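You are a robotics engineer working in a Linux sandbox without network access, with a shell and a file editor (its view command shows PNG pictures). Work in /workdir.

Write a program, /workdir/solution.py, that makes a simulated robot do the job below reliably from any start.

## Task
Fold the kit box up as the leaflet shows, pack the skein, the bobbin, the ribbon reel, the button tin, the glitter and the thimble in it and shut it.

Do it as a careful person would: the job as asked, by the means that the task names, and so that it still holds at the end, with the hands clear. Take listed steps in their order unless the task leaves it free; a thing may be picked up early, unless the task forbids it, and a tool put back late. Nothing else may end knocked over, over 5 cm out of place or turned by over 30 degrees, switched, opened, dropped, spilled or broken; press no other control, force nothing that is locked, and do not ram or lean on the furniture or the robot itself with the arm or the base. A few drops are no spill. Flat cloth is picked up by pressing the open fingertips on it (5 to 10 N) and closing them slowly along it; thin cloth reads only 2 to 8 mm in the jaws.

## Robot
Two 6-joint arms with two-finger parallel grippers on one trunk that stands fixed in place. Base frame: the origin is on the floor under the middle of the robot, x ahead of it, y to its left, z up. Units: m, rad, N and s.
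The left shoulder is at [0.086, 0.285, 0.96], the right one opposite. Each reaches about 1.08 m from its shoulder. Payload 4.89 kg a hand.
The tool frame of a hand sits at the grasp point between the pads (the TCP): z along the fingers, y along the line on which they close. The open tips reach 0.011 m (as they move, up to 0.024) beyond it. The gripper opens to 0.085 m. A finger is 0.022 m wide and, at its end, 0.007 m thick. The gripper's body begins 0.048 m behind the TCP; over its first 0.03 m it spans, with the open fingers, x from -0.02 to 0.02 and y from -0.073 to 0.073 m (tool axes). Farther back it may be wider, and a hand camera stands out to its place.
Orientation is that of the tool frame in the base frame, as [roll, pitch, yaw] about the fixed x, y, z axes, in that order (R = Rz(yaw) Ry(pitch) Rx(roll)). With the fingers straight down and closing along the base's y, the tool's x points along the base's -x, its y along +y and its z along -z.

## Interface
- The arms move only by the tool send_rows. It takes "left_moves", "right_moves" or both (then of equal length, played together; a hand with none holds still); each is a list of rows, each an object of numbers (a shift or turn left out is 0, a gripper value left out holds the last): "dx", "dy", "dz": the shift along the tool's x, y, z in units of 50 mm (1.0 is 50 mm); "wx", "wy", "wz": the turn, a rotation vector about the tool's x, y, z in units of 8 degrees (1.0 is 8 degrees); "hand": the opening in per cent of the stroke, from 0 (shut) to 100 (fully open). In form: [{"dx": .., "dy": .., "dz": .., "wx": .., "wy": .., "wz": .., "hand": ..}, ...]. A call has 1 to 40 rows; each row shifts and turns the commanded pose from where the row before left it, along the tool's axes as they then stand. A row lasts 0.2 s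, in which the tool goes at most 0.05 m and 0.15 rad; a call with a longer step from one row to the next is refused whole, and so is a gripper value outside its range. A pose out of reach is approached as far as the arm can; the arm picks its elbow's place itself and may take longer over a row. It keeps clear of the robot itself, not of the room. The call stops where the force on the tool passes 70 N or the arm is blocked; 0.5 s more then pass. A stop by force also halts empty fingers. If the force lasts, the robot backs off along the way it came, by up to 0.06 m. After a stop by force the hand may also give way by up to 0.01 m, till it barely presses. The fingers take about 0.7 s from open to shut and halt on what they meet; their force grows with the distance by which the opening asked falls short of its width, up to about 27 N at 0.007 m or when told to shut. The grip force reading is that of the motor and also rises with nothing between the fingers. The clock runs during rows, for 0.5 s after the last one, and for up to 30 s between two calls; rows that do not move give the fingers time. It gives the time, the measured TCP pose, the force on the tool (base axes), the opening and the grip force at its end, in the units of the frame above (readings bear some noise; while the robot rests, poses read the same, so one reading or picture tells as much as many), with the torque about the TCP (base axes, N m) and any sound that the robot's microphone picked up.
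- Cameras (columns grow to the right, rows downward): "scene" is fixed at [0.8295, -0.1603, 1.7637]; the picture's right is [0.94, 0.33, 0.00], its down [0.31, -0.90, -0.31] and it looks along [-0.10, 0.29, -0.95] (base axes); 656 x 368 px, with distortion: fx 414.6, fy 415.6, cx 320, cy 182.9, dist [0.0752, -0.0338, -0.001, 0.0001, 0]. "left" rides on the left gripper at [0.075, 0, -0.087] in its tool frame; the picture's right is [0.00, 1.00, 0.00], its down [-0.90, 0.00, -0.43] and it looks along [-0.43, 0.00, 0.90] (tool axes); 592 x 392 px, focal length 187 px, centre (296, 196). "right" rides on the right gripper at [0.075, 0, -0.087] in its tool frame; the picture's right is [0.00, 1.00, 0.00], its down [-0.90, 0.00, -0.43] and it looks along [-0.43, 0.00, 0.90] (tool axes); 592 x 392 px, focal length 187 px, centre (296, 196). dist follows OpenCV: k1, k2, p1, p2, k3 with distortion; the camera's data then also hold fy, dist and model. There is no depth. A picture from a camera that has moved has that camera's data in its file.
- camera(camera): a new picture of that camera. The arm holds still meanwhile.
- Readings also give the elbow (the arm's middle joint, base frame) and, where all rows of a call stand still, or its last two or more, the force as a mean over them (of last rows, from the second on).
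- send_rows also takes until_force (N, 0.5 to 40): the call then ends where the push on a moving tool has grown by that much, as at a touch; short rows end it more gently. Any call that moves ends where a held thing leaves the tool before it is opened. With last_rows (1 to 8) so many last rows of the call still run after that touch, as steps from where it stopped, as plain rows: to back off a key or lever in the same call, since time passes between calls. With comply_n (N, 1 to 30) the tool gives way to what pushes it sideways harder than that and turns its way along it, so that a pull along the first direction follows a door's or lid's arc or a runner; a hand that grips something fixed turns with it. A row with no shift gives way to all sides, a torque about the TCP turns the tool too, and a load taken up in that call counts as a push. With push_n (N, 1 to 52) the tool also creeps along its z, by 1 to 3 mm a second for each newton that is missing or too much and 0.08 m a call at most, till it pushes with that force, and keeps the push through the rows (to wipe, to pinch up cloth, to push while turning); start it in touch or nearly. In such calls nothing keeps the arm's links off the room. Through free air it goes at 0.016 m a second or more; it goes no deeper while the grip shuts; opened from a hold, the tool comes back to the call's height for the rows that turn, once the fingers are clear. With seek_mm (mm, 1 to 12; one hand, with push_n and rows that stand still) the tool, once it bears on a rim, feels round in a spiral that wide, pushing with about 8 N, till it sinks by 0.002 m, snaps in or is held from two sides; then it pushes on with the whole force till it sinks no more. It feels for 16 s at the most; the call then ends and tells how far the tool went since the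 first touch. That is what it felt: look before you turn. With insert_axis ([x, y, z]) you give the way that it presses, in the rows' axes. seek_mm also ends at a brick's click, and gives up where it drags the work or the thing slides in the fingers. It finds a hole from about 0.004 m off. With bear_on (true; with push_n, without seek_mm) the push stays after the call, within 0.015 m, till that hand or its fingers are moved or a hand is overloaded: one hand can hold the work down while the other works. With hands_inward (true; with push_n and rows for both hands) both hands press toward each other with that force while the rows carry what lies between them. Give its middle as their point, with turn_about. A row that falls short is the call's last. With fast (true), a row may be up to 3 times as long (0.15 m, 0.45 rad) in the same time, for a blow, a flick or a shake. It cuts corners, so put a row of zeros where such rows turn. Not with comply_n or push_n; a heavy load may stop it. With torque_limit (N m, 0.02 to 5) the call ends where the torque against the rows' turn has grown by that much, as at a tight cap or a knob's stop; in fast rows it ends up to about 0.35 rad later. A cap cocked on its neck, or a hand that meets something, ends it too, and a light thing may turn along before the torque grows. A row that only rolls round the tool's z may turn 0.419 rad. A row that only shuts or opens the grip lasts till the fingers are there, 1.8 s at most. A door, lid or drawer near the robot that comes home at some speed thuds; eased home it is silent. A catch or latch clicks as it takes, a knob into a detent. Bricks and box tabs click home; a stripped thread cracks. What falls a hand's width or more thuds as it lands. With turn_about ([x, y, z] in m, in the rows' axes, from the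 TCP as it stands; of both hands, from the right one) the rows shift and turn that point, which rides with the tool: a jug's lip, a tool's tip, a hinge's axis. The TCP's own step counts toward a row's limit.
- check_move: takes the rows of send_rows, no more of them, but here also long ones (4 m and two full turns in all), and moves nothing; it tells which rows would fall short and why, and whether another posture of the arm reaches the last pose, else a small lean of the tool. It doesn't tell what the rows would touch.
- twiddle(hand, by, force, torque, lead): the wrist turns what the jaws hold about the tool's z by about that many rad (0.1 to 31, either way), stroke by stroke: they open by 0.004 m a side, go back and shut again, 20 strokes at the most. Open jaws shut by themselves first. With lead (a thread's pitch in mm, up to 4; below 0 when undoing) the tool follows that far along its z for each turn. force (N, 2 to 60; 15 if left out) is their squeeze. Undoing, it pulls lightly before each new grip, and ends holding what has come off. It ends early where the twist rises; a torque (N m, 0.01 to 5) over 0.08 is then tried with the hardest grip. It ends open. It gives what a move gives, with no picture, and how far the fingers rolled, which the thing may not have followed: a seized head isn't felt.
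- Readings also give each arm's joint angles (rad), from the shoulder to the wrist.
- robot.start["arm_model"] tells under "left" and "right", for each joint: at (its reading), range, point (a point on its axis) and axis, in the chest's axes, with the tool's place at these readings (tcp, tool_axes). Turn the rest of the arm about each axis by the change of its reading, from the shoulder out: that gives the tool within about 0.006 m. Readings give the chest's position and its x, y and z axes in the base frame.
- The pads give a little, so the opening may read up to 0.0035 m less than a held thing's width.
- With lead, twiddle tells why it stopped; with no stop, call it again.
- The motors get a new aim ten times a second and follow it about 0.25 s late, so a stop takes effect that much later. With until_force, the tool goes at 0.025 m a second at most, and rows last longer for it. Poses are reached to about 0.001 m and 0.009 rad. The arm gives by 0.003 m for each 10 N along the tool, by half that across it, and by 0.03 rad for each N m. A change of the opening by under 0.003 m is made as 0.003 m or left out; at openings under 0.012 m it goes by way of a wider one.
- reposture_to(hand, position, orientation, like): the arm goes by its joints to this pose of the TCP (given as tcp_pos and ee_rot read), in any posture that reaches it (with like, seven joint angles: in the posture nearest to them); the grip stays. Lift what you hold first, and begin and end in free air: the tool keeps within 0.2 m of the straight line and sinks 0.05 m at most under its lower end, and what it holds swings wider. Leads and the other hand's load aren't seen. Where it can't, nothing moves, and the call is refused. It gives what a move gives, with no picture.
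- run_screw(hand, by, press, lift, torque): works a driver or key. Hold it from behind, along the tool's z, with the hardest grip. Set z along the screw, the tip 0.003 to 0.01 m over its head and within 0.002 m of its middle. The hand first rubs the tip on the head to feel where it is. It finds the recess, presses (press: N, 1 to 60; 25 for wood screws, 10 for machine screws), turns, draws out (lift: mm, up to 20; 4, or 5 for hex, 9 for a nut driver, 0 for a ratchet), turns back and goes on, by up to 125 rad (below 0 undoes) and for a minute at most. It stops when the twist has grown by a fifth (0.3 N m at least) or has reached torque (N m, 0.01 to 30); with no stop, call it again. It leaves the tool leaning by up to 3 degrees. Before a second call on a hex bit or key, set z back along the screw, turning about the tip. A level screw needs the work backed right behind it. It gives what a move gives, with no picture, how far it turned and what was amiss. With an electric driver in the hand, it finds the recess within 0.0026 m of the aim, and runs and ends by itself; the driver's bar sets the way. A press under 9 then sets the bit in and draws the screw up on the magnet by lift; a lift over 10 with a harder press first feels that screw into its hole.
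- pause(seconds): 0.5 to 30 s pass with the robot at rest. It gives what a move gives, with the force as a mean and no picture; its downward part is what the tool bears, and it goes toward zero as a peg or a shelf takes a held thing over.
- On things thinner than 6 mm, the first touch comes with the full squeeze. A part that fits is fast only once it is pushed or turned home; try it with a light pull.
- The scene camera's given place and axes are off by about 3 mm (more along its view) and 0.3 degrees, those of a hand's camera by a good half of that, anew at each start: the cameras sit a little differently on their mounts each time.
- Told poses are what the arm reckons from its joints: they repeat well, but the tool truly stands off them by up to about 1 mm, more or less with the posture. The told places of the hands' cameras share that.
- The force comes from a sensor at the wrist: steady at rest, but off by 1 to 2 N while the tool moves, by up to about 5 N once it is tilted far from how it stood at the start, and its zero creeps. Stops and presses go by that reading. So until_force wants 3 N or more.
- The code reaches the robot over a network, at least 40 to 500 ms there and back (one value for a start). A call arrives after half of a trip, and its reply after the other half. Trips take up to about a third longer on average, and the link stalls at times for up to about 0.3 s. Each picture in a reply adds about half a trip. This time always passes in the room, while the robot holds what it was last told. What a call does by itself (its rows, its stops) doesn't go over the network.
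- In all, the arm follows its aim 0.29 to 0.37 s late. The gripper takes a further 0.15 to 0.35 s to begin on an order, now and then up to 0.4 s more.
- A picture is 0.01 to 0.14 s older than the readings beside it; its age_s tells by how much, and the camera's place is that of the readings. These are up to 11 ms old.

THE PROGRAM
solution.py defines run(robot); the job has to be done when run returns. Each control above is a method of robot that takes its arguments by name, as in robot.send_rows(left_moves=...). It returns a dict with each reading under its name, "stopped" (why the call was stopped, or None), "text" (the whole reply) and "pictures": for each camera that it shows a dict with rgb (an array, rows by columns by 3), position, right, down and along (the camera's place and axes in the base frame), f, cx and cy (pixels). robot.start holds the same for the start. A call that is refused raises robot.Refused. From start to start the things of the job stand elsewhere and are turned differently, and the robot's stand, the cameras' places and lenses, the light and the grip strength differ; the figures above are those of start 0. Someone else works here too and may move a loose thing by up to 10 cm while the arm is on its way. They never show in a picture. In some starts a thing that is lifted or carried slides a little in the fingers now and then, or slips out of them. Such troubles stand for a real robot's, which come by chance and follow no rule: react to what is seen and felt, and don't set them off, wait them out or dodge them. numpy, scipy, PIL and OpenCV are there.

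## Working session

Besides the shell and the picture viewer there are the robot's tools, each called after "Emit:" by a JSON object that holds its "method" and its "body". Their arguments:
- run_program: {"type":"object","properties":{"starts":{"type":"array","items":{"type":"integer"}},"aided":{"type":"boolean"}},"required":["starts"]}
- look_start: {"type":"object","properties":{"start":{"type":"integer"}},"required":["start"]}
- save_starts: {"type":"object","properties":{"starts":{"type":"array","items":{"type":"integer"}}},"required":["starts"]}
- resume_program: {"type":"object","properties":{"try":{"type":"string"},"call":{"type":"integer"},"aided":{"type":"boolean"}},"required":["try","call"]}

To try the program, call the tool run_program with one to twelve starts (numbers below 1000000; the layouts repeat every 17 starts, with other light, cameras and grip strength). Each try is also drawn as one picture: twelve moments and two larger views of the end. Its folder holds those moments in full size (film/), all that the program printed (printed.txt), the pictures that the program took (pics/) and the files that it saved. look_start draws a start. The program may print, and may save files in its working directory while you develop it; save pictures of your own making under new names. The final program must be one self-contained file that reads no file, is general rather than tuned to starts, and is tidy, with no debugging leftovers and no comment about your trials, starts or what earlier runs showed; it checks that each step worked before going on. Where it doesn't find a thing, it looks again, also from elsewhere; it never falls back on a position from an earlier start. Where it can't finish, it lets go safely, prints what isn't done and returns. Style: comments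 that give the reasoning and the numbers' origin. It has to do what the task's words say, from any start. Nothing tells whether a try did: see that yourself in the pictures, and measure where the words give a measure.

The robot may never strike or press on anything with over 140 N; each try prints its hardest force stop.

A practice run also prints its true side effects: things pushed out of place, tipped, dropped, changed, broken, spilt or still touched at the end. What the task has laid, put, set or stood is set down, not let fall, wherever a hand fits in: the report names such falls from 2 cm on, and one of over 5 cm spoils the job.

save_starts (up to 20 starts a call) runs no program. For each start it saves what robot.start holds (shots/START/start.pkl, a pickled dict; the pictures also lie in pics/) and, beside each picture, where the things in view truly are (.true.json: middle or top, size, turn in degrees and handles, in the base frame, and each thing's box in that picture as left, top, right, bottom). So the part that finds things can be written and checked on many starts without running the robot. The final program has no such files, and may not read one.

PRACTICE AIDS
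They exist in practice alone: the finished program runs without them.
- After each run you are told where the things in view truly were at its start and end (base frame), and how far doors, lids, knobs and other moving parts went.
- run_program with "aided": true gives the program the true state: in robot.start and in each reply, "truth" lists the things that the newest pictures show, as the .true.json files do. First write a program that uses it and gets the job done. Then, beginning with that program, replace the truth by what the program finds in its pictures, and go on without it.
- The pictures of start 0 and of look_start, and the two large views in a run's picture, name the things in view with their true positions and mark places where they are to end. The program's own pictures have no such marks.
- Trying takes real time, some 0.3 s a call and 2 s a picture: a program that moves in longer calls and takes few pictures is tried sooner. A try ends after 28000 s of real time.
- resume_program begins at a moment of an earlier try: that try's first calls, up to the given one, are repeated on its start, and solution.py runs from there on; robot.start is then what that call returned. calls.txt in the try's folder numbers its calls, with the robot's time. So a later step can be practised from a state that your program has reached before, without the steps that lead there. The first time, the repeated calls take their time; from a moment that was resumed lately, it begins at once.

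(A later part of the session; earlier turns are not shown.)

View /workdir/runs/084_start74/film.png

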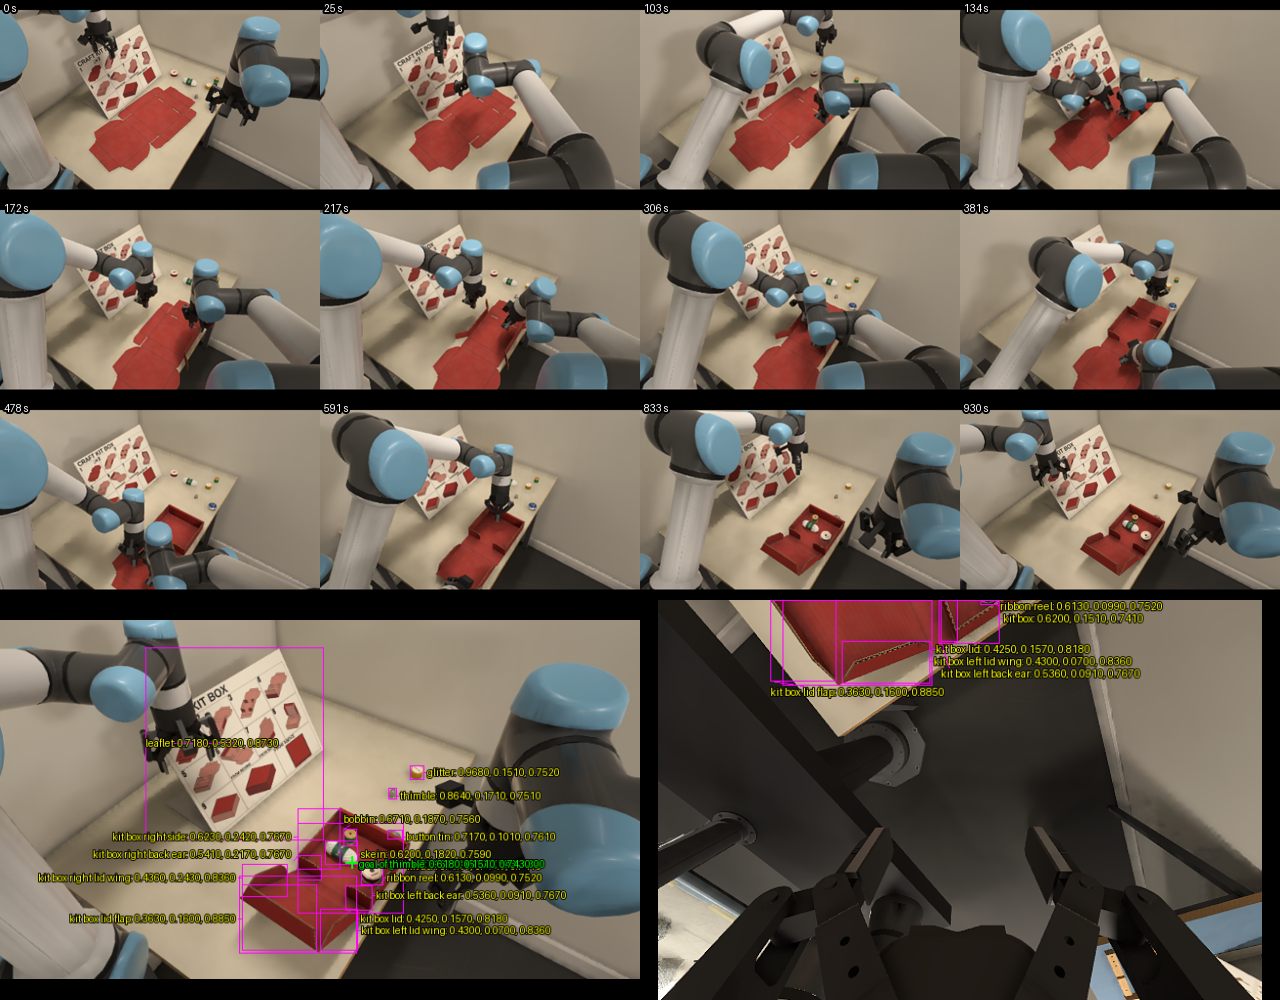

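```bash
cd /workdir && cat src/g_things.py src/i_look.py
```

```text
# ---------------------------------------------------------------------------------------------
# The six things
# ---------------------------------------------------------------------------------------------

# Length, width and height of each, in the order of packing; all but the skein stand on end.
SIZES = {'skein': (81, 35, 32), 'bobbin': (28, 28, 27), 'ribbon reel': (46, 46, 19),
         'button tin': (42, 42, 21), 'glitter': (32, 32, 24), 'thimble': (20, 20, 22)}
# The angle of its axis from upright, at first and then as it may land after a slip: on its side,
# upside down or, being long enough, leaning on a wall.
TIPS = {name: (90, 45) if name == 'skein' else (0, 90, 180) for name in SIZES}

# Paints, read off close pictures: red, green and blue in per cent of the table's brightness, and
# the share of the ground's colour that a shiny face mirrors.
GROUND, MIRROR, STEEL = (0, 0, 0, 1), (0, 0, 0, 0.75), (80, 83, 90, 0)
WHITE, COOL, BAND = (133, 133, 137, 0), (124, 129, 140, 0), (43, 62, 53, 0)
WOOD, THREAD, HOLE = (107, 89, 67, 0), (10, 35, 15, 0), (50, 45, 40, 0)
RIBBON, PRINT, BLUE, GOLD = (50, 17, 17, 0), (125, 105, 108, 0), (45, 54, 88, 0), (93, 76, 38, 0)
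SHADED, SATIN = (35, 36, 38, 0.45), (70, 22, 25, 0)     # white that faces sideways; lit ribbon
MOTLEY = (45, 54, 88, -0.05)    # a share below zero marks print that is left out of comparisons
SHINE = (134, 134, 138, 0)      # a highlight: a spot on the thimble's dome, or a streak on its side

# Each thing is round about one axis.  Its profile lists rims on that axis: how far along it, the
# radius, and the paint of the band that leads there.
PROFILES = {
    'skein': [(0, 3, COOL), (3, 8, COOL), (11, 14, COOL), (25, 17, COOL), (56, 17, BAND),
              (70, 14, COOL), (78, 8, COOL), (81, 3, COOL)],
    'bobbin': [(0, 3, HOLE), (0, 14, WOOD), (2.5, 14, WOOD), (2.5, 12, WOOD), (24.5, 12, THREAD),
               (24.5, 14, WOOD), (27, 14, WOOD), (27, 2.5, WOOD), (27, 0, HOLE)],
    'ribbon reel': [(0, 23, COOL), (1, 21, COOL), (18, 21, RIBBON), (19, 23, WHITE),
                    (19, 21.5, WHITE), (19, 19.5, PRINT), (19, 5, WHITE), (19, 0, HOLE)],
    'button tin': [(0, 20, STEEL), (19, 21, MIRROR), (21, 20, STEEL), (21, 18, WHITE),
                   (21, 13, BLUE), (21, 0, MOTLEY)],
    'glitter': [(0, 15.5, GOLD), (24, 16, GOLD), (24, 13.5, GOLD), (24, 0, WHITE)],
    'thimble': [(0, 9.5, MIRROR), (17, 7, MIRROR), (21, 5, STEEL), (22, 0, STEEL),
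                (15, 3.5, SHINE)],
    # Lying down, a thing has its ends in the shade, and its side catches the lamp.
    'lying ribbon reel': [(0, 23, SHADED), (1.5, 23, WHITE), (1.5, 21, SHADED), (17.5, 21, SATIN),
                          (17.5, 23, SHADED), (19, 23, WHITE), (19, 21.5, WHITE), (19, 0, SHADED)],
    'lying button tin': [(0, 20, MIRROR), (21, 21, STEEL), (21, 20, STEEL), (21, 4, MIRROR),
                         (0, 4, SHINE)],
    'lying glitter': [(0, 15.5, MIRROR), (24, 16, GOLD), (24, 15, GOLD), (24, 0, MIRROR)],
    'lying thimble': [(0, 9.5, MIRROR), (17, 7.5, MIRROR), (22, 2.5, MIRROR), (2, 2.3, SHINE)]}
RING = np.array([heading(angle) for angle in range(0, 360, 15)])


class Thing:
    """One of the six things.  Its frame is level and under its middle; its axis tips toward x."""

    def __init__(self, name, pose, tip):
        self.name, self.frame, self.tip, self.lies = name, pose, tip, 0 < tip < 180
        self.length, self.width, self.height = SIZES[name]
        if tip == 45:
            self.length = self.height = self.width + (self.length - self.width) * sin(tip)
        elif self.lies and name != 'skein':
            self.length, self.height = max(self.height, self.width), self.width

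    def middle(self):
        return self.frame[:3, 3] + UP * self.height / 2

    def solid(self):
        return Solid(shifted(self.frame, UP * self.height / 2),
                     ((self.length - self.width) / 2, 0, self.height / 2), self.width / 2)

    def moved(self, pose):
        thing = copy.copy(self)
        thing.frame = pose
        return thing

    def outline(self, poses):
        """Points round its foot and along the middle of that, for each of these poses."""
        along = span(-1, 1, 0.5)[:, None, None] * vec((self.length - self.width) / 2, 0, 0)
        ring = np.vstack([RING[1::2] * self.width / 2, 0 * UP])
        points = np.unique((along + ring).reshape(-1, 3), axis=0)
        return points @ poses[:, :3, :3].transpose(0, 2, 1) + poses[:, None, :3, 3]

    def drawn(self, eye, cell):
        """Its paints as seen from `eye` on the level through its middle, at `cell` a pixel.  Its
        middle is the picture's."""
        lying = self.lies and PROFILES.get('lying ' + self.name)
        heights, radii, paints = zip(*(lying or PROFILES[self.name]))
        heights = vec(*heights) - max(heights) / 2
        axes = self.frame[:3, :3] @ turn((0, 1, 0), self.tip)
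        rims = (vec(*radii)[:, None, None] * RING + heights[:, None, None] * UP) @ axes.T
        eye = eye - self.middle()
        flat = (eye + (rims - eye) * eye[2] / (eye[2] - rims[..., 2:]))[..., :2] / cell
        size = 2 * math.ceil(np.abs(flat).max() + 7 / cell) + 1
        # Painted three times too large, for smooth edges.  Bands far from the eye come first, of
        # those on one face the outer ones, and a highlight last.
        image = np.full((3 * size, 3 * size, 4), GROUND, np.float32)
        corners = np.round(16 * (3 * flat + 1.5 * size - 0.5)).astype(np.int32)
        bands = [[max(i - 1, 0), i] for i in range(len(paints))]
        bands.sort(key=lambda band: (paints[band[1]] == SHINE,
                                     -abs(heights[band] - eye @ axes[:, 2]).min(),
                                     -max(radii[i] for i in band)))
        for band in bands:
            hull = cv2.convexHull(corners[band].reshape(-1, 2))
            cv2.fillConvexPoly(image, hull, paints[band[1]], shift=4)
        return cv2.resize(image, (size, size), interpolation=cv2.INTER_AREA)


# Brightness counts for 0.3 only against colour, as the arms' shadows change it.
TONE = np.float32(np.eye(3) - 0.7 / 3)


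def level_view(room, picture, points):
    """The colours that a picture shows at a level grid of points, where arms, leaflet and box do
    not hide these, and where the table or the box is behind them rather than the floor."""
    eye, pixels = picture.pose[:3, 3], picture.project(points)
    rays, clear = points - eye, sample(picture.clear, pixels) > 0.9
    backed = room.inside(eye + rays * (room.top - eye[2]) / rays[..., 2:]) > 3.5
    start, along = carry(invert(room.board()), eye), rays @ room.board()[:3, :3]
    far = -start[2] / np.where(along[..., 2:] == 0, 1e-9, along[..., 2:])
    on_board = (start + far * along)[..., :2] - (0, LEAFLET_SIZE[1] / 2)
    clear &= (far[..., 0] < 0) | (np.abs(on_board) > LEAFLET_SIZE / 2 + 5).any(-1)
    if clear.any() and norm(points.mean((0, 1)) - room.box.origin) < 450:
        skip = round(3 / norm(points[0, 1] - points[0, 0]))     # a ray for every 3 will do
        rays = rays[skip // 2::skip, skip // 2::skip]
        depths = cast(room.box.panel_frames(), eye, rays.reshape(-1, 3))[1].reshape(rays.shape[:2])
        clear &= cv2.resize(np.float32(depths > 1), clear.shape) > 0.9
        backed |= cv2.resize(np.float32(depths < np.inf), clear.shape) > 0.9
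    return sample(picture.rgb, pixels), clear, clear & backed


def likeness(thing, picture, room, shifts):
    """How well a picture shows a thing if it is shifted along x (columns) and y (rows), and how
    much that counts.

    The thing's drawing, in any light and on a ground of any colour, is fitted to the picture.  The
    likeness is the share that this explains of what bare ground would leave unexplained.
    """
    eye, middle, cell = picture.pose[:3, 3], thing.middle(), shifts[1] - shifts[0]
    pixel = norm(eye - middle) / picture.focal[0]
    # Views that are coarser than 3.5 a pixel or flatter than 30 degrees tell too little.
    if pixel > 3.5 or eye[2] - middle[2] < max(0.5 * norm(eye - middle), 60):
        return 0, 0
    paints = thing.drawn(eye, cell)
    half = len(paints) // 2
    offsets = shifts[0] + cell * np.arange(-half, len(shifts) + half)
    view, clear, backed = level_view(room, picture, grid(frame(middle), offsets, offsets))
    if not backed.any():
        return 0, 0
    # The thing and 5 of ground round it are compared.
    window = cell * cv2.distanceTransform(np.uint8(paints[..., 3] > 0.9), cv2.DIST_L2, 3) <= 5
    window &= paints[..., 3] > -0.02
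    paints = cv2.GaussianBlur(paints, (0, 0), math.hypot(1, 0.8 * pixel) / cell)[window].T

    def patches(image):
        """The window's colours for each shift."""
        image = cv2.GaussianBlur(np.float32(image) @ TONE, (0, 0), 1 / cell)
        return sliding_window_view(image, window.shape, (0, 1))[..., window]

    def unexplained(colours, ground, *own):
        parts = [*np.eye(3)[..., None] * ground, *np.argwhere(window).T - half, *own]
        basis, scales = np.linalg.qr(np.reshape(np.broadcast_arrays(*parts), (len(parts), -1)).T)
        colours = colours.reshape(*colours.shape[:2], -1)
        fit = colours @ np.float32(basis * np.sign(scales.diagonal()))
        fit[..., 5:] = fit[..., 5:].clip(0)     # light is never negative
        return dot(colours, colours) - dot(fit, fit)

    ground, floor = np.median(view[backed], axis=0), clear & ~backed
    view[~clear] = ground
    colours = plain = patches(view)
    if floor.any():
        # The floor is given the table's colour, or the edge between them would pass for a thing's.
        step = np.median(view[floor], axis=0) - ground
        shares = floor * np.clip(dot(view - ground, step) / (step @ step + 1), 0, 1.3)
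        plain = patches(view - shares[..., None] * step)
        colours = colours + (plain - colours) * paints[3]
    bare = unexplained(plain, 1)
    # Glare and overexposure make the paints paler.
    paler = [TONE @ (paints[:3] + glare * (1 - paints[3])) for glare in (0, 100)]
    left = np.minimum(*(unexplained(colours, paints[3], own) for own in paler))
    share = (bare - left) / (bare + 1.5 * colours[0, 0].size)   # 1.5 is the square of the grain
    seen = sliding_window_view(clear, window.shape)[..., window].mean(-1)
    return share.clip(0), np.interp(seen, (0.65, 0.9), (0, 1)) * min(1, (1.7 / pixel) ** 2)


# A thing, its mean likeness there, and how many good views of that place the mean is worth.
Match = collections.namedtuple('Match', 'thing likeness views')


def best_match(room, guesses, pictures, shifts):
    """The best Match among guesses at one thing, each shifted over a grid."""
    solids = room.fixed_solids() + [thing.solid() for name, thing in room.things.items()
                                    if name != guesses[0].name]
    best = Match(guesses[0], -1, 0)
    for guess in guesses:
        points = grid(frame(guess.middle()), shifts, shifts)
        gaps = np.min([solid.distance(points) for solid in solids], axis=0) - guess.width / 2
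        # The box may stand out over the table's edge.
        free = (gaps > -6) & ((room.inside(points) > 0) | (norm(points - room.box.origin) < 120))
        pairs = [likeness(guess, picture, room, shifts) for picture in pictures if free.any()]
        views = free * sum(weight for _, weight in pairs)
        means = free * sum(share * weight for share, weight in pairs) / np.maximum(views, 1)
        if means.max() > best.likeness:
            at = np.unravel_index(means.argmax(), means.shape)
            thing = guess.moved(shifted(guess.frame, points[at] - guess.middle()))
            best = Match(thing, means[at], views[at])
    return best


def match_near(room, thing, pictures):
    """The best Match within 8 of where a thing is taken to be."""
    turns = span(-15, 15, 3) if thing.lies else [0]
    return best_match(room, [thing.moved(thing.frame @ level(0 * UP, angle)) for angle in turns],
                      pictures, span(-8, 8, 1))


def match_far(room, name, pictures, middle, far, tipped=True):
    """The best Match within `far` of `middle`.  A thing is drawn anew for each square of 100, as it
    is seen from another angle there.  That first search is coarse enough to be fooled by an edge,
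    so its three best squares are looked at closely."""
    offsets = np.arange(50 - far, far, 100)
    spots, matches = grid(frame(vec(*middle[:2], room.top)), offsets, offsets).reshape(-1, 3), []
    for tip in TIPS[name] if tipped else TIPS[name][:1]:
        # The flat skein is the same from both ends.
        turns = range(0, 180, 20) if tip == 90 and name == 'skein' else range(0, 360, 30)
        turns = turns if tip % 180 else [0]
        rough = [best_match(room, [Thing(name, level(spot, angle), tip) for angle in turns],
                            pictures, span(-50, 50, 3.2)) for spot in spots]
        rough.sort(key=lambda match: -match.likeness)
        matches += [match_near(room, match.thing, pictures) for match in rough[:3]]
    # A thing is taken to be tipped only if that fits clearly better.
    return max(matches, key=lambda match: match.likeness + 0.1 * (match.thing.tip == TIPS[name][0]))


# ---------------------------------------------------------------------------------------------
# Looking
# ---------------------------------------------------------------------------------------------

def survey(job):
    """Find the blank, the table and the leaflet, and learn how the cameras sit on their mounts."""
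    hands, room = job.hands, job.room
    pictures = job.pictures_in(hands.reply)
    hands.move({side: [shifted(pose, UP * max(5, room.top + 330 - pose[2, 3]))]
                for side, pose in hands.pose.items()}, step=45)
    box = search_box(Box((0, 0, room.top), 0), pictures, range(-180, 180, 4), vec(600, 100), 560)
    room.box = box = fit_box(box, pictures, dict(x=20, y=20, z=20, yaw=5), mounts=MOUNT_DOUBT)[0]
    room.table = find_table(pictures, box)      # for now, as its near edge may be hidden
    for camera in (0, 90, -90, 180):
        room.leaflet = find_leaflet(pictures, box)
        if room.leaflet is not None:
            break
        pictures += job.view(carry(box.frame, (0, 100, 0)), 430, cameras=[box.yaw + camera])
    else:
        raise Trouble('the leaflet was not found, so the arms cannot keep clear of it')
    # Two pictures with the camera on opposite sides tell its mount's error from the blank's place.
    for side, camera in ((LEFT, -90), (LEFT, 90), (RIGHT, 90), (RIGHT, -90)):
        pictures += job.view(carry(box.frame, (-30, 0, 0)), 260, [side],
                             box.yaw + camera + vec(0, -25, 25))
    pictures += job.view(carry(box.frame, (-330, 0, 0)), 300,
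                         cameras=box.yaw + vec(60, 90, 120, -60, -90, -120))
    room.box = fit_box(box, pictures, dict(x=5, y=5, z=5, yaw=1), mounts=MOUNT_DOUBT)[0]
    room.top = job.box.origin[2] = feel_top(job)
    for mount in job.mounts.values():
        mount[:] = 0
    room.box = fit_box(job.box, pictures, dict(x=5, y=5, yaw=1), mounts=MOUNT_DOUBT)[0]
    borne, expected = edge_tally(job.box, pictures, PANELS)
    if borne < 0.5 * expected:
        raise Trouble('the flat blank was not found')
    room.table, room.leaflet[2, 3] = find_table(pictures, job.box), room.top
    return pictures


def feel_top(job):
    """The table's height, from a touch on the blank."""
    def touch(job, side, camera):
        job.hands.travel({side: (job.box.pose(vec(-30, 0, 90), tool(camera)), 0)})
        job.hands.nudge(side, -82 * UP, step=20, touch='card')
        job.hands.press(side, -UP, 10, 18)

    way = job.plan(touch, [(0, (side, camera)) for side in OTHER for camera in range(0, 360, 90)],
                   job.parking)
    if way is None:
        raise NoWay('the blank is out of reach')
    job.begin(way)
    touch(job, *way.arguments)
    side = way.arguments[0]
    height = carry(job.hands.measured(side), TIP)[2] - CARD
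    job.hands.nudge(side, 90 * UP)
    return height


def look(job, changed=(), pictures=None):
    """Find the box anew, and the angles of the `changed` panels: first from where the hands are,
    then from right above with the camera on one side after the other."""
    pictures = pictures or [job.picture(side) for side in OTHER]
    target = np.mean([job.box.corners()[name].mean(0) for name in ('floor', *changed)], axis=0)
    for attempt in range(5):
        box, error = relocate(job.box, pictures, changed)
        if error < 1:
            job.place_box(box)
            return
        if attempt == 1:
            pictures.append(job.picture('scene'))
        cameras = job.box.yaw + 135 * attempt + vec(-45, 0, 45) if attempt else range(0, 360, 45)
        pictures += job.view(target, 260 + 30 * attempt, cameras=cameras)
    # A panel that shows too little of itself is put where it fits best, if all else fits.
    box, error = locate(box, pictures)
    if error >= 1:
        raise Trouble('the box was not seen well enough')
    job.place_box(box)


def look_at_lid(job):
    """Find how the lid stands: roughly, so that the hands can keep clear of it, and then from both
    sides and from behind, where a gap under it shows."""
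    pictures = [job.picture(camera) for camera in job.mounts]
    job.place_box(swing_lid(job.box, pictures))
    for camera in (90, -90, 180):
        pictures += job.view(job.box.origin + WALL * UP, 270,
                             cameras=job.box.yaw + camera + vec(0, -25, 25))
    job.place_box(swing_lid(job.box, pictures))
    look(job, pictures=pictures)


def glance(job, cameras=OTHER):
    """Correct the box's place from where the hands are, if it is seen well from there.  Returns
    whether it is now known; for that, a poor view will do if it shows the box unmoved."""
    if not job.hands.live:
        return True
    box, error = relocate(job.box, [job.picture(camera) for camera in cameras])
    if error < 1:
        job.place_box(box)
    return error < 3 and max(apart(box.frame, job.box.frame)) < 3


def find(job, name):
    """Find a thing anew: from above its place, with the camera on several sides, and at last from
    all over the table.  In good views it has a likeness of 0.5 to 0.9, while other things, edges
    and shadows seldom get to 0.4."""
    room, pictures, last = job.room, [], job.room.things[name]
    spots = grid(room.table, span(120, 780, 220), span(110, 550, 220)).reshape(-1, 3)
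    spots = [last.middle()] * 3 + sorted(spots, key=lambda spot: norm(spot - last.middle()))
    for attempt, spot in enumerate(spots):
        cameras = 135 * attempt + vec(-45, 0, 45) if attempt else range(0, 360, 45)
        pictures = pictures[-2:] + job.view(spot, 250, cameras=cameras, slant=0.3)
        # Coarse views add up, but one with glare on the thing must not spoil a clear one.
        match = max((match_near(room, last, some) for some in (pictures, pictures[-1:])),
                    key=lambda match: match.likeness)
        if match.likeness < 0.5:
            # It may have been moved by 100, or have slipped from the fingers and tipped over.
            # What looks like it elsewhere has to do so in two more views, unlike a shadow.
            other = match_far(room, name, pictures, spot, 150)
            if other.likeness > max(match.likeness, 0.3):
                pictures = job.views(other.thing.middle(), 240)
                match = max(match_near(room, other.thing, pictures),
                            match_far(room, name, pictures, other.thing.middle(), 50),
                            key=lambda match: match.likeness)
                match = match._replace(likeness=match.likeness * min(match.views / 1.5, 1))
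        if match.likeness > 0.42:
            room.things[name] = match.thing
            return
    raise Trouble(f'the {name} was not found')


def find_all(job, pictures):
    """Find the six things.  The blank takes up the near half of the table, and has been seen."""
    room = job.room
    for spot in grid(room.table, (560, 780), (110, 300)).reshape(-1, 3):
        pictures += job.view(spot, 300)
    middle = carry(room.table, (*TABLE_SIZE / 2, 0))
    for name in SIZES:
        match = match_far(room, name, pictures, middle, 550, tipped=False)
        room.things[name] = match.thing
        if match.likeness < 0.5:
            find(job, name)


def check_things(job, pictures, wanted=()):
    """See that the `wanted` things are where they are taken to be.  Find them anew if not, and so
    any other thing whose place these pictures show to be bare."""
    for name, thing in list(job.room.things.items()):
        match = match_near(job.room, thing, pictures)
        if name not in wanted:
            gone = match.views > 0.9 and match.likeness < 0.15
        elif match.likeness > 0.5:
            gone, job.room.things[name] = False, match.thing
        else:
            # A thing loses its gloss in the hand's shadow, so in its place a faint likeness does.
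            gone = match.likeness < 0.25 or apart(match.thing.frame, thing.frame)[0] > 4
        if gone:
            find(job, name)
```

```bash
cd /workdir && grep -n "=====\|PRINT\|TRUE button\|found" runs/084_start74/log.txt | tail -12; cat t_b.py; cat recs.py; cat t_state.py; cat d_log.py
```

```text
461:    found skein [620.6 183.3] tip 90 yaw 88 inbox [-0.  32.1]  err 1
462:===== pack the skein call 277
497:    found bobbin [671.4 189.4] tip 0 yaw 28 inbox [50.5 38. ]  err 2
498:===== pack the bobbin call 295
530:    found ribbon reel [614.4  99.2] tip 0 yaw -92 inbox [ -4.  -53.9]  err 0
531:===== pack the ribbon reel call 312
550:PRINT The button tin gave trouble: stopped in row 14 (left hand): the held thing left the tool
557:    TRUE button tin [717. 101. 761.] inbox [ 98.6 -48.9  21.2] yaw 88.0 tilt 90
752:    raise Trouble(f'the {name} was not found')
753:<run_path>.Trouble: the button tin was not found
755:PRINT Stopped: the button tin was not found.
756:PRINT Not done: pack the button tin, pack the glitter, pack the thimble, count the contents, shut the lid.
from t_a import *
def show(room,th,pic,k=4,cell=1.0,half=40):
    off=cell*np.arange(-half,half+1); view,clear,backed=level_view(room,pic,grid(frame(th.middle()),off,off))
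    p=th.drawn(pic.pose[:3,3],cell); g=np.median(view[backed],axis=0) if backed.any() else vec(150,150,150)
    d=p[...,:3]*1.6+p[...,3:].clip(0)*g; D=np.ones_like(view)*g; h=len(d)//2
    if h>half: d=d[h-half:h+half+1,h-half:h+half+1]; h=half
    D[half-h:half+h+1,half-h:half+h+1]=d
    m=view.copy(); m[~backed]*=(1,1,0.3); m[~clear]*=(0.3,0.3,1)
    return cv2.resize(np.vstack([view,D,m]).clip(0,255).astype(np.uint8)[:,:,::-1],None,fx=k,fy=k,interpolation=cv2.INTER_NEAREST)
if __name__=='__main__':
    E=recs.load('074_start62'); room=Room(); room.box=E[8]['box']; pics=[e['pic'] for e in E[:9]]
    room.table=find_table(pics,room.box); room.leaflet=level(vec(618,640,740),0); ims=[]
    far=copy.copy(room); far.inside=lambda p: 100+0*p[...,0]
    for e in E[5:15]:
        th=true_thing(e,'button tin'); m=match_near(room,th,[e['pic']]); m2=match_near(far,th,[e['pic']])
        print(e['n'],'%.2f/%.2f'%m[1:],'%.2f/%.2f'%m2[1:]); ims.append(show(room,th,e['pic'],2))
    E=recs.load('074_start52'); room=room_of('074_start52')
    for e in [e for e in E if e['n']>=334][:7]:
        room.box=e['box']; th=true_thing(e,'button tin'); th=th.moved(th.frame@level(0*UP,90)); m=match_near(room,th,[e['pic']])
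        print(e['n'],'%.2f/%.2f'%m[1:]); ims.append(show(room,th,e['pic'],2))
    sheet(ims,10)
from dev import *
import re
def load(run):
    """list of dicts with pic, box (belief), truth"""
    run=glob.glob(f'/workdir/runs/{run}*')[0]; rec=pickle.load(open(run+'/rec.pkl','rb'))
    files=sorted(f[:-4] for f in glob.glob(run+'/pics/*.png') if '/000_' not in f)
    js=[json.load(open(f+'.json')) if __import__('os').path.exists(f+'.json') else None for f in files]
    out=[]; k=0
    for r in rec:
        cam,s=list(r['pictures'].items())[0]
        while k<len(files) and not (files[k].endswith(cam) and (cam=='scene' or np.allclose(js[k]['position'],s['position'],atol=2e-4))): k+=1
        if k>=len(files): break
        s=dict(s,rgb=cv2.imread(files[k]+'.png')[:,:,::-1].copy()); k+=1
        b=None
        if r['box']: b=Box(*r['box'][:2]); b.angle=dict(r['box'][2])
        tt=r.get('truth') or []; tt=tt.get('things',tt) if isinstance(tt,dict) else tt
        out.append(dict(n=r['n'],pic=Picture(s,cam,arms_of(r),copy.deepcopy(r['mounts'])),box=b,truth={t['name']:t for t in tt},file=files[k-1],r=r))
    return out
TNAME={'right side':'left side','left side':'right side','right front ear':'left front ear','left front ear':'right front ear','right back ear':'left back ear','left back ear':'right back ear','right wing':'left lid wing','left wing':'right lid wing','flap':'lid flap'}
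def true_box(e):
    b=e['box'].bent({}); t=e['truth']['kit box']; b.origin[:2]=1000*vec(*t['centre'][:2]); b.yaw=t['yaw']-90
    for n in PANELS:
        t=e['truth'].get('kit box '+TNAME.get(n,n))
        if t and 'now' in t: b.angle[n]=t['now']
    return b
# load a saved state offline: job=load(run,mark)
from dev import *
import core,pickle
from fake import Fake
def load(run,mark):
    st=pickle.load(open(f'/workdir/runs/{run}/states.pkl','rb'))[mark]
    j=Job(Fake(0)); j.__dict__.update(st['job']); j.room.__dict__.update(st['room'])
    o,y,a=st['room']['box']; j.room.box=Box(o,y); j.room.box.angle=a
    j.room.things={}
    for n,d in st['room']['things'].items(): t=Thing.__new__(Thing); t.__dict__.update(d); t.lies=0<t.tip<180; j.room.things[n]=t
    j.hands.pose,j.hands.opening,j.hands.zero=st['pose'],st['opening'],st['zero']
    return j


# ---- development harness (not part of the final program) ----
import pickle,traceback,base64,builtins,time
np.set_printoptions(suppress=True,precision=1,linewidth=200)
REC=[]; NCALL=[0]; JOB=[None]; STATES={}; TRUTH={}
def log(*a):
    with open('log.txt','a') as f: builtins.print(*a,file=f)
_call=RealHands.call
def _logged(self,control,**kw):
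    r=_call(self,control,**kw); NCALL[0]+=1
    if control=='camera':
        tt=r.get('truth') or []; tt=tt.get('things',tt) if isinstance(tt,dict) else tt
        TRUTH.clear(); TRUTH.update({t['name']:t for t in tt})
        REC.append(dict({k:v for k,v in {**self.reply,**r}.items() if k not in('arm_model','pictures')},n=NCALL[0],box=box_state(self.room.box),mounts=copy.deepcopy(JOB[0].mounts),
            pictures={c:{k:v for k,v in s.items() if k!='rgb'} for c,s in r['pictures'].items()}))
        log(NCALL[0],'  pic',kw['camera'],true_line(self.room.box))
    else:
        ex=[l[:170] for l in r['text'].split('\n') if l and not l.startswith(('left','right','chest','time_s')) and 'as much as was asked' not in l and 'stops so far' not in l]
        out=[]
        for s in OTHER:
            if s+'_moves' in kw or norm(self.force(s))>3:
                p=carry(self.measured(s),TIP); f=self.force(s); b=self.room.box
                if b is not None: p=carry(invert(b.frame),p); f=f@b.frame[:3,:3]
                out.append(f"{s[0].upper() if s+'_moves' in kw else s[0]}{p.round(1)} F{f.round(0)} w{self.width(s):.1f}"+(f" g{r[s+'_grip_force']:.0f}" if self.width(s)>1.5 and r[s+'_grip_force']>1 else ''))
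        log(NCALL[0],'t%.0f'%r['time_s'],' '.join(out),('STOP '+str(r['stopped'])[:75]) if r['stopped'] else '',ex or '')
    return r
RealHands.call=_logged
def box_state(b): return None if b is None else (b.origin.copy(),b.yaw,dict(b.angle))
TNAME={'right side':'left side','left side':'right side','right front ear':'left front ear','left front ear':'right front ear','right back ear':'left back ear','left back ear':'right back ear','right wing':'left lid wing','left wing':'right lid wing','flap':'lid flap'}
def short(n): return ''.join(w[0] for w in n.split()) if ' ' in n else n
def true_line(b):
    if not TRUTH or b is None: return ''
    out=[]
    if 'kit box' in TRUTH:
        t=TRUTH['kit box']; out.append(f"true@{carry(invert(b.frame),1000*vec(*t['centre']))[:2]} {wrap(t['yaw']-90-b.yaw):.1f} tilt{t['tilt']}")
    for n in PANELS:
        t=TRUTH.get('kit box '+TNAME.get(n,n))
        if t and 'now' in t and abs(t['now'])>1: out.append(f"{short(n)}={t['now']:.0f}")
    for n in SIZES:
        t=TRUTH.get(n)
        if t and (n not in LAST or norm(vec(*t['centre'])-LAST[n]['centre'])>0.004 or t['tilt']!=LAST[n]['tilt']):
            LAST[n]=t; log('    TRUE',n,1000*vec(*t['centre']),'inbox',carry(invert(b.frame),1000*vec(*t['centre'])),'yaw',t['yaw'],'tilt',t['tilt'])
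    return ' '.join(out)
LAST={}
def mark(name):
    j=JOB[0]; log('=====',name,'call',NCALL[0])
    st={k:v for k,v in j.__dict__.items() if k not in('hands','room','load')}
    room=dict(j.room.__dict__); room['box']=box_state(j.room.box); room['things']={n:dict(t.__dict__) for n,t in j.room.things.items()}
    STATES[name]=dict(n=NCALL[0],job=copy.deepcopy(st),room=copy.deepcopy(room),pose=dict(j.hands.pose),opening=dict(j.hands.opening),zero=dict(j.hands.zero))
    pickle.dump(STATES,open('states.pkl','wb')); pickle.dump(REC,open('rec.pkl','wb'))
def restore(robot,sts):
    extra='left_tcp_pos' not in robot.start
    class R:
        Refused=robot.Refused
        start=robot.pause(seconds=0.5) if extra else robot.start
        def __getattr__(s,k): return getattr(robot,k)
    j=Job(R()); st=min(sts,key=lambda st:sum(sum(apart(st['pose'][s],j.hands.pose[s])) for s in OTHER)); JOB[0]=j; j.__dict__.update(st['job']); j.room.__dict__.update(st['room']); NCALL[0]=st['n']+extra
    o,y,a=st['room']['box']; j.room.box=Box(o,y); j.room.box.angle=a
    j.room.things={}
    for n,d in st['room']['things'].items(): t=Thing.__new__(Thing); t.__dict__.update(d); t.lies=0<t.tip<180; j.room.things[n]=t
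    j.hands.pose,j.hands.opening,j.hands.zero=st['pose'],st['opening'],st['zero']
    return j
def guarded(f):
    def run(robot):
        try: f(robot)
        except Exception:
            log(traceback.format_exc()); builtins.print(traceback.format_exc()[-500:])
        pickle.dump(REC,open('rec.pkl','wb'))
    return run

NAMES=list(SIZES)
def est_line(b):
    return f"est@{b.origin.round(1)} {b.yaw:.1f} "+' '.join(f"{short(n)}={a:.0f}" for n,a in b.angle.items() if abs(a)>1)
_locate=locate
def locate(box,pictures,changed=()):
    b,sure=_locate(box,pictures,changed)
    log('    locate',len(pictures),'%.1f'%sure,[f'{x:.0f}/{y}' for x,y in [edge_tally(b,pictures,n) for n in [PANELS,*([n] for n in changed)]]],est_line(b),'|',true_line(b))
    return b,sure
_begin=Job.begin
def begin(self,way):
    log('    begin %.1f'%way.cost,way.script.__name__,[a if not isinstance(a,np.ndarray) else '' for a in way.arguments],'least %.0f'%way.trial.least,(carry(invert(self.box.frame),carry(way.stand.pose,TIP)).round(),(way.stand.pose[:3,2]@self.box.frame[:3,:3]).round(2).tolist()) if way.stand and way.stand.force else '')
    _begin(self,way)
Job.begin=begin
def true_things(job):
    for n in NAMES:
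        if n in TRUTH: job.room.things[n]=Thing(n,level(vec(*1000*vec(*TRUTH[n]['centre'][:2]),job.room.top),TRUTH[n]['yaw'] if n=='skein' else 0))

_follow=RealHands.follow
def follow(self,side,poses,opening):
    n=NCALL[0]; _follow(self,side,poses,opening)
    if NCALL[0]>n:
        m=self.measured(side); b=self.pose[side]
        log('    off',side[0],(m[:3,3]-b[:3,3]).round(1),Rotation.from_matrix(m[:3,:3]@b[:3,:3].T).as_rotvec(degrees=True).round(1))
RealHands.follow=follow
def snap(job,*cams):
    for c in cams or ('scene',): job.picture(c)

def print(*a): log('PRINT',*a); builtins.print(*a)
```

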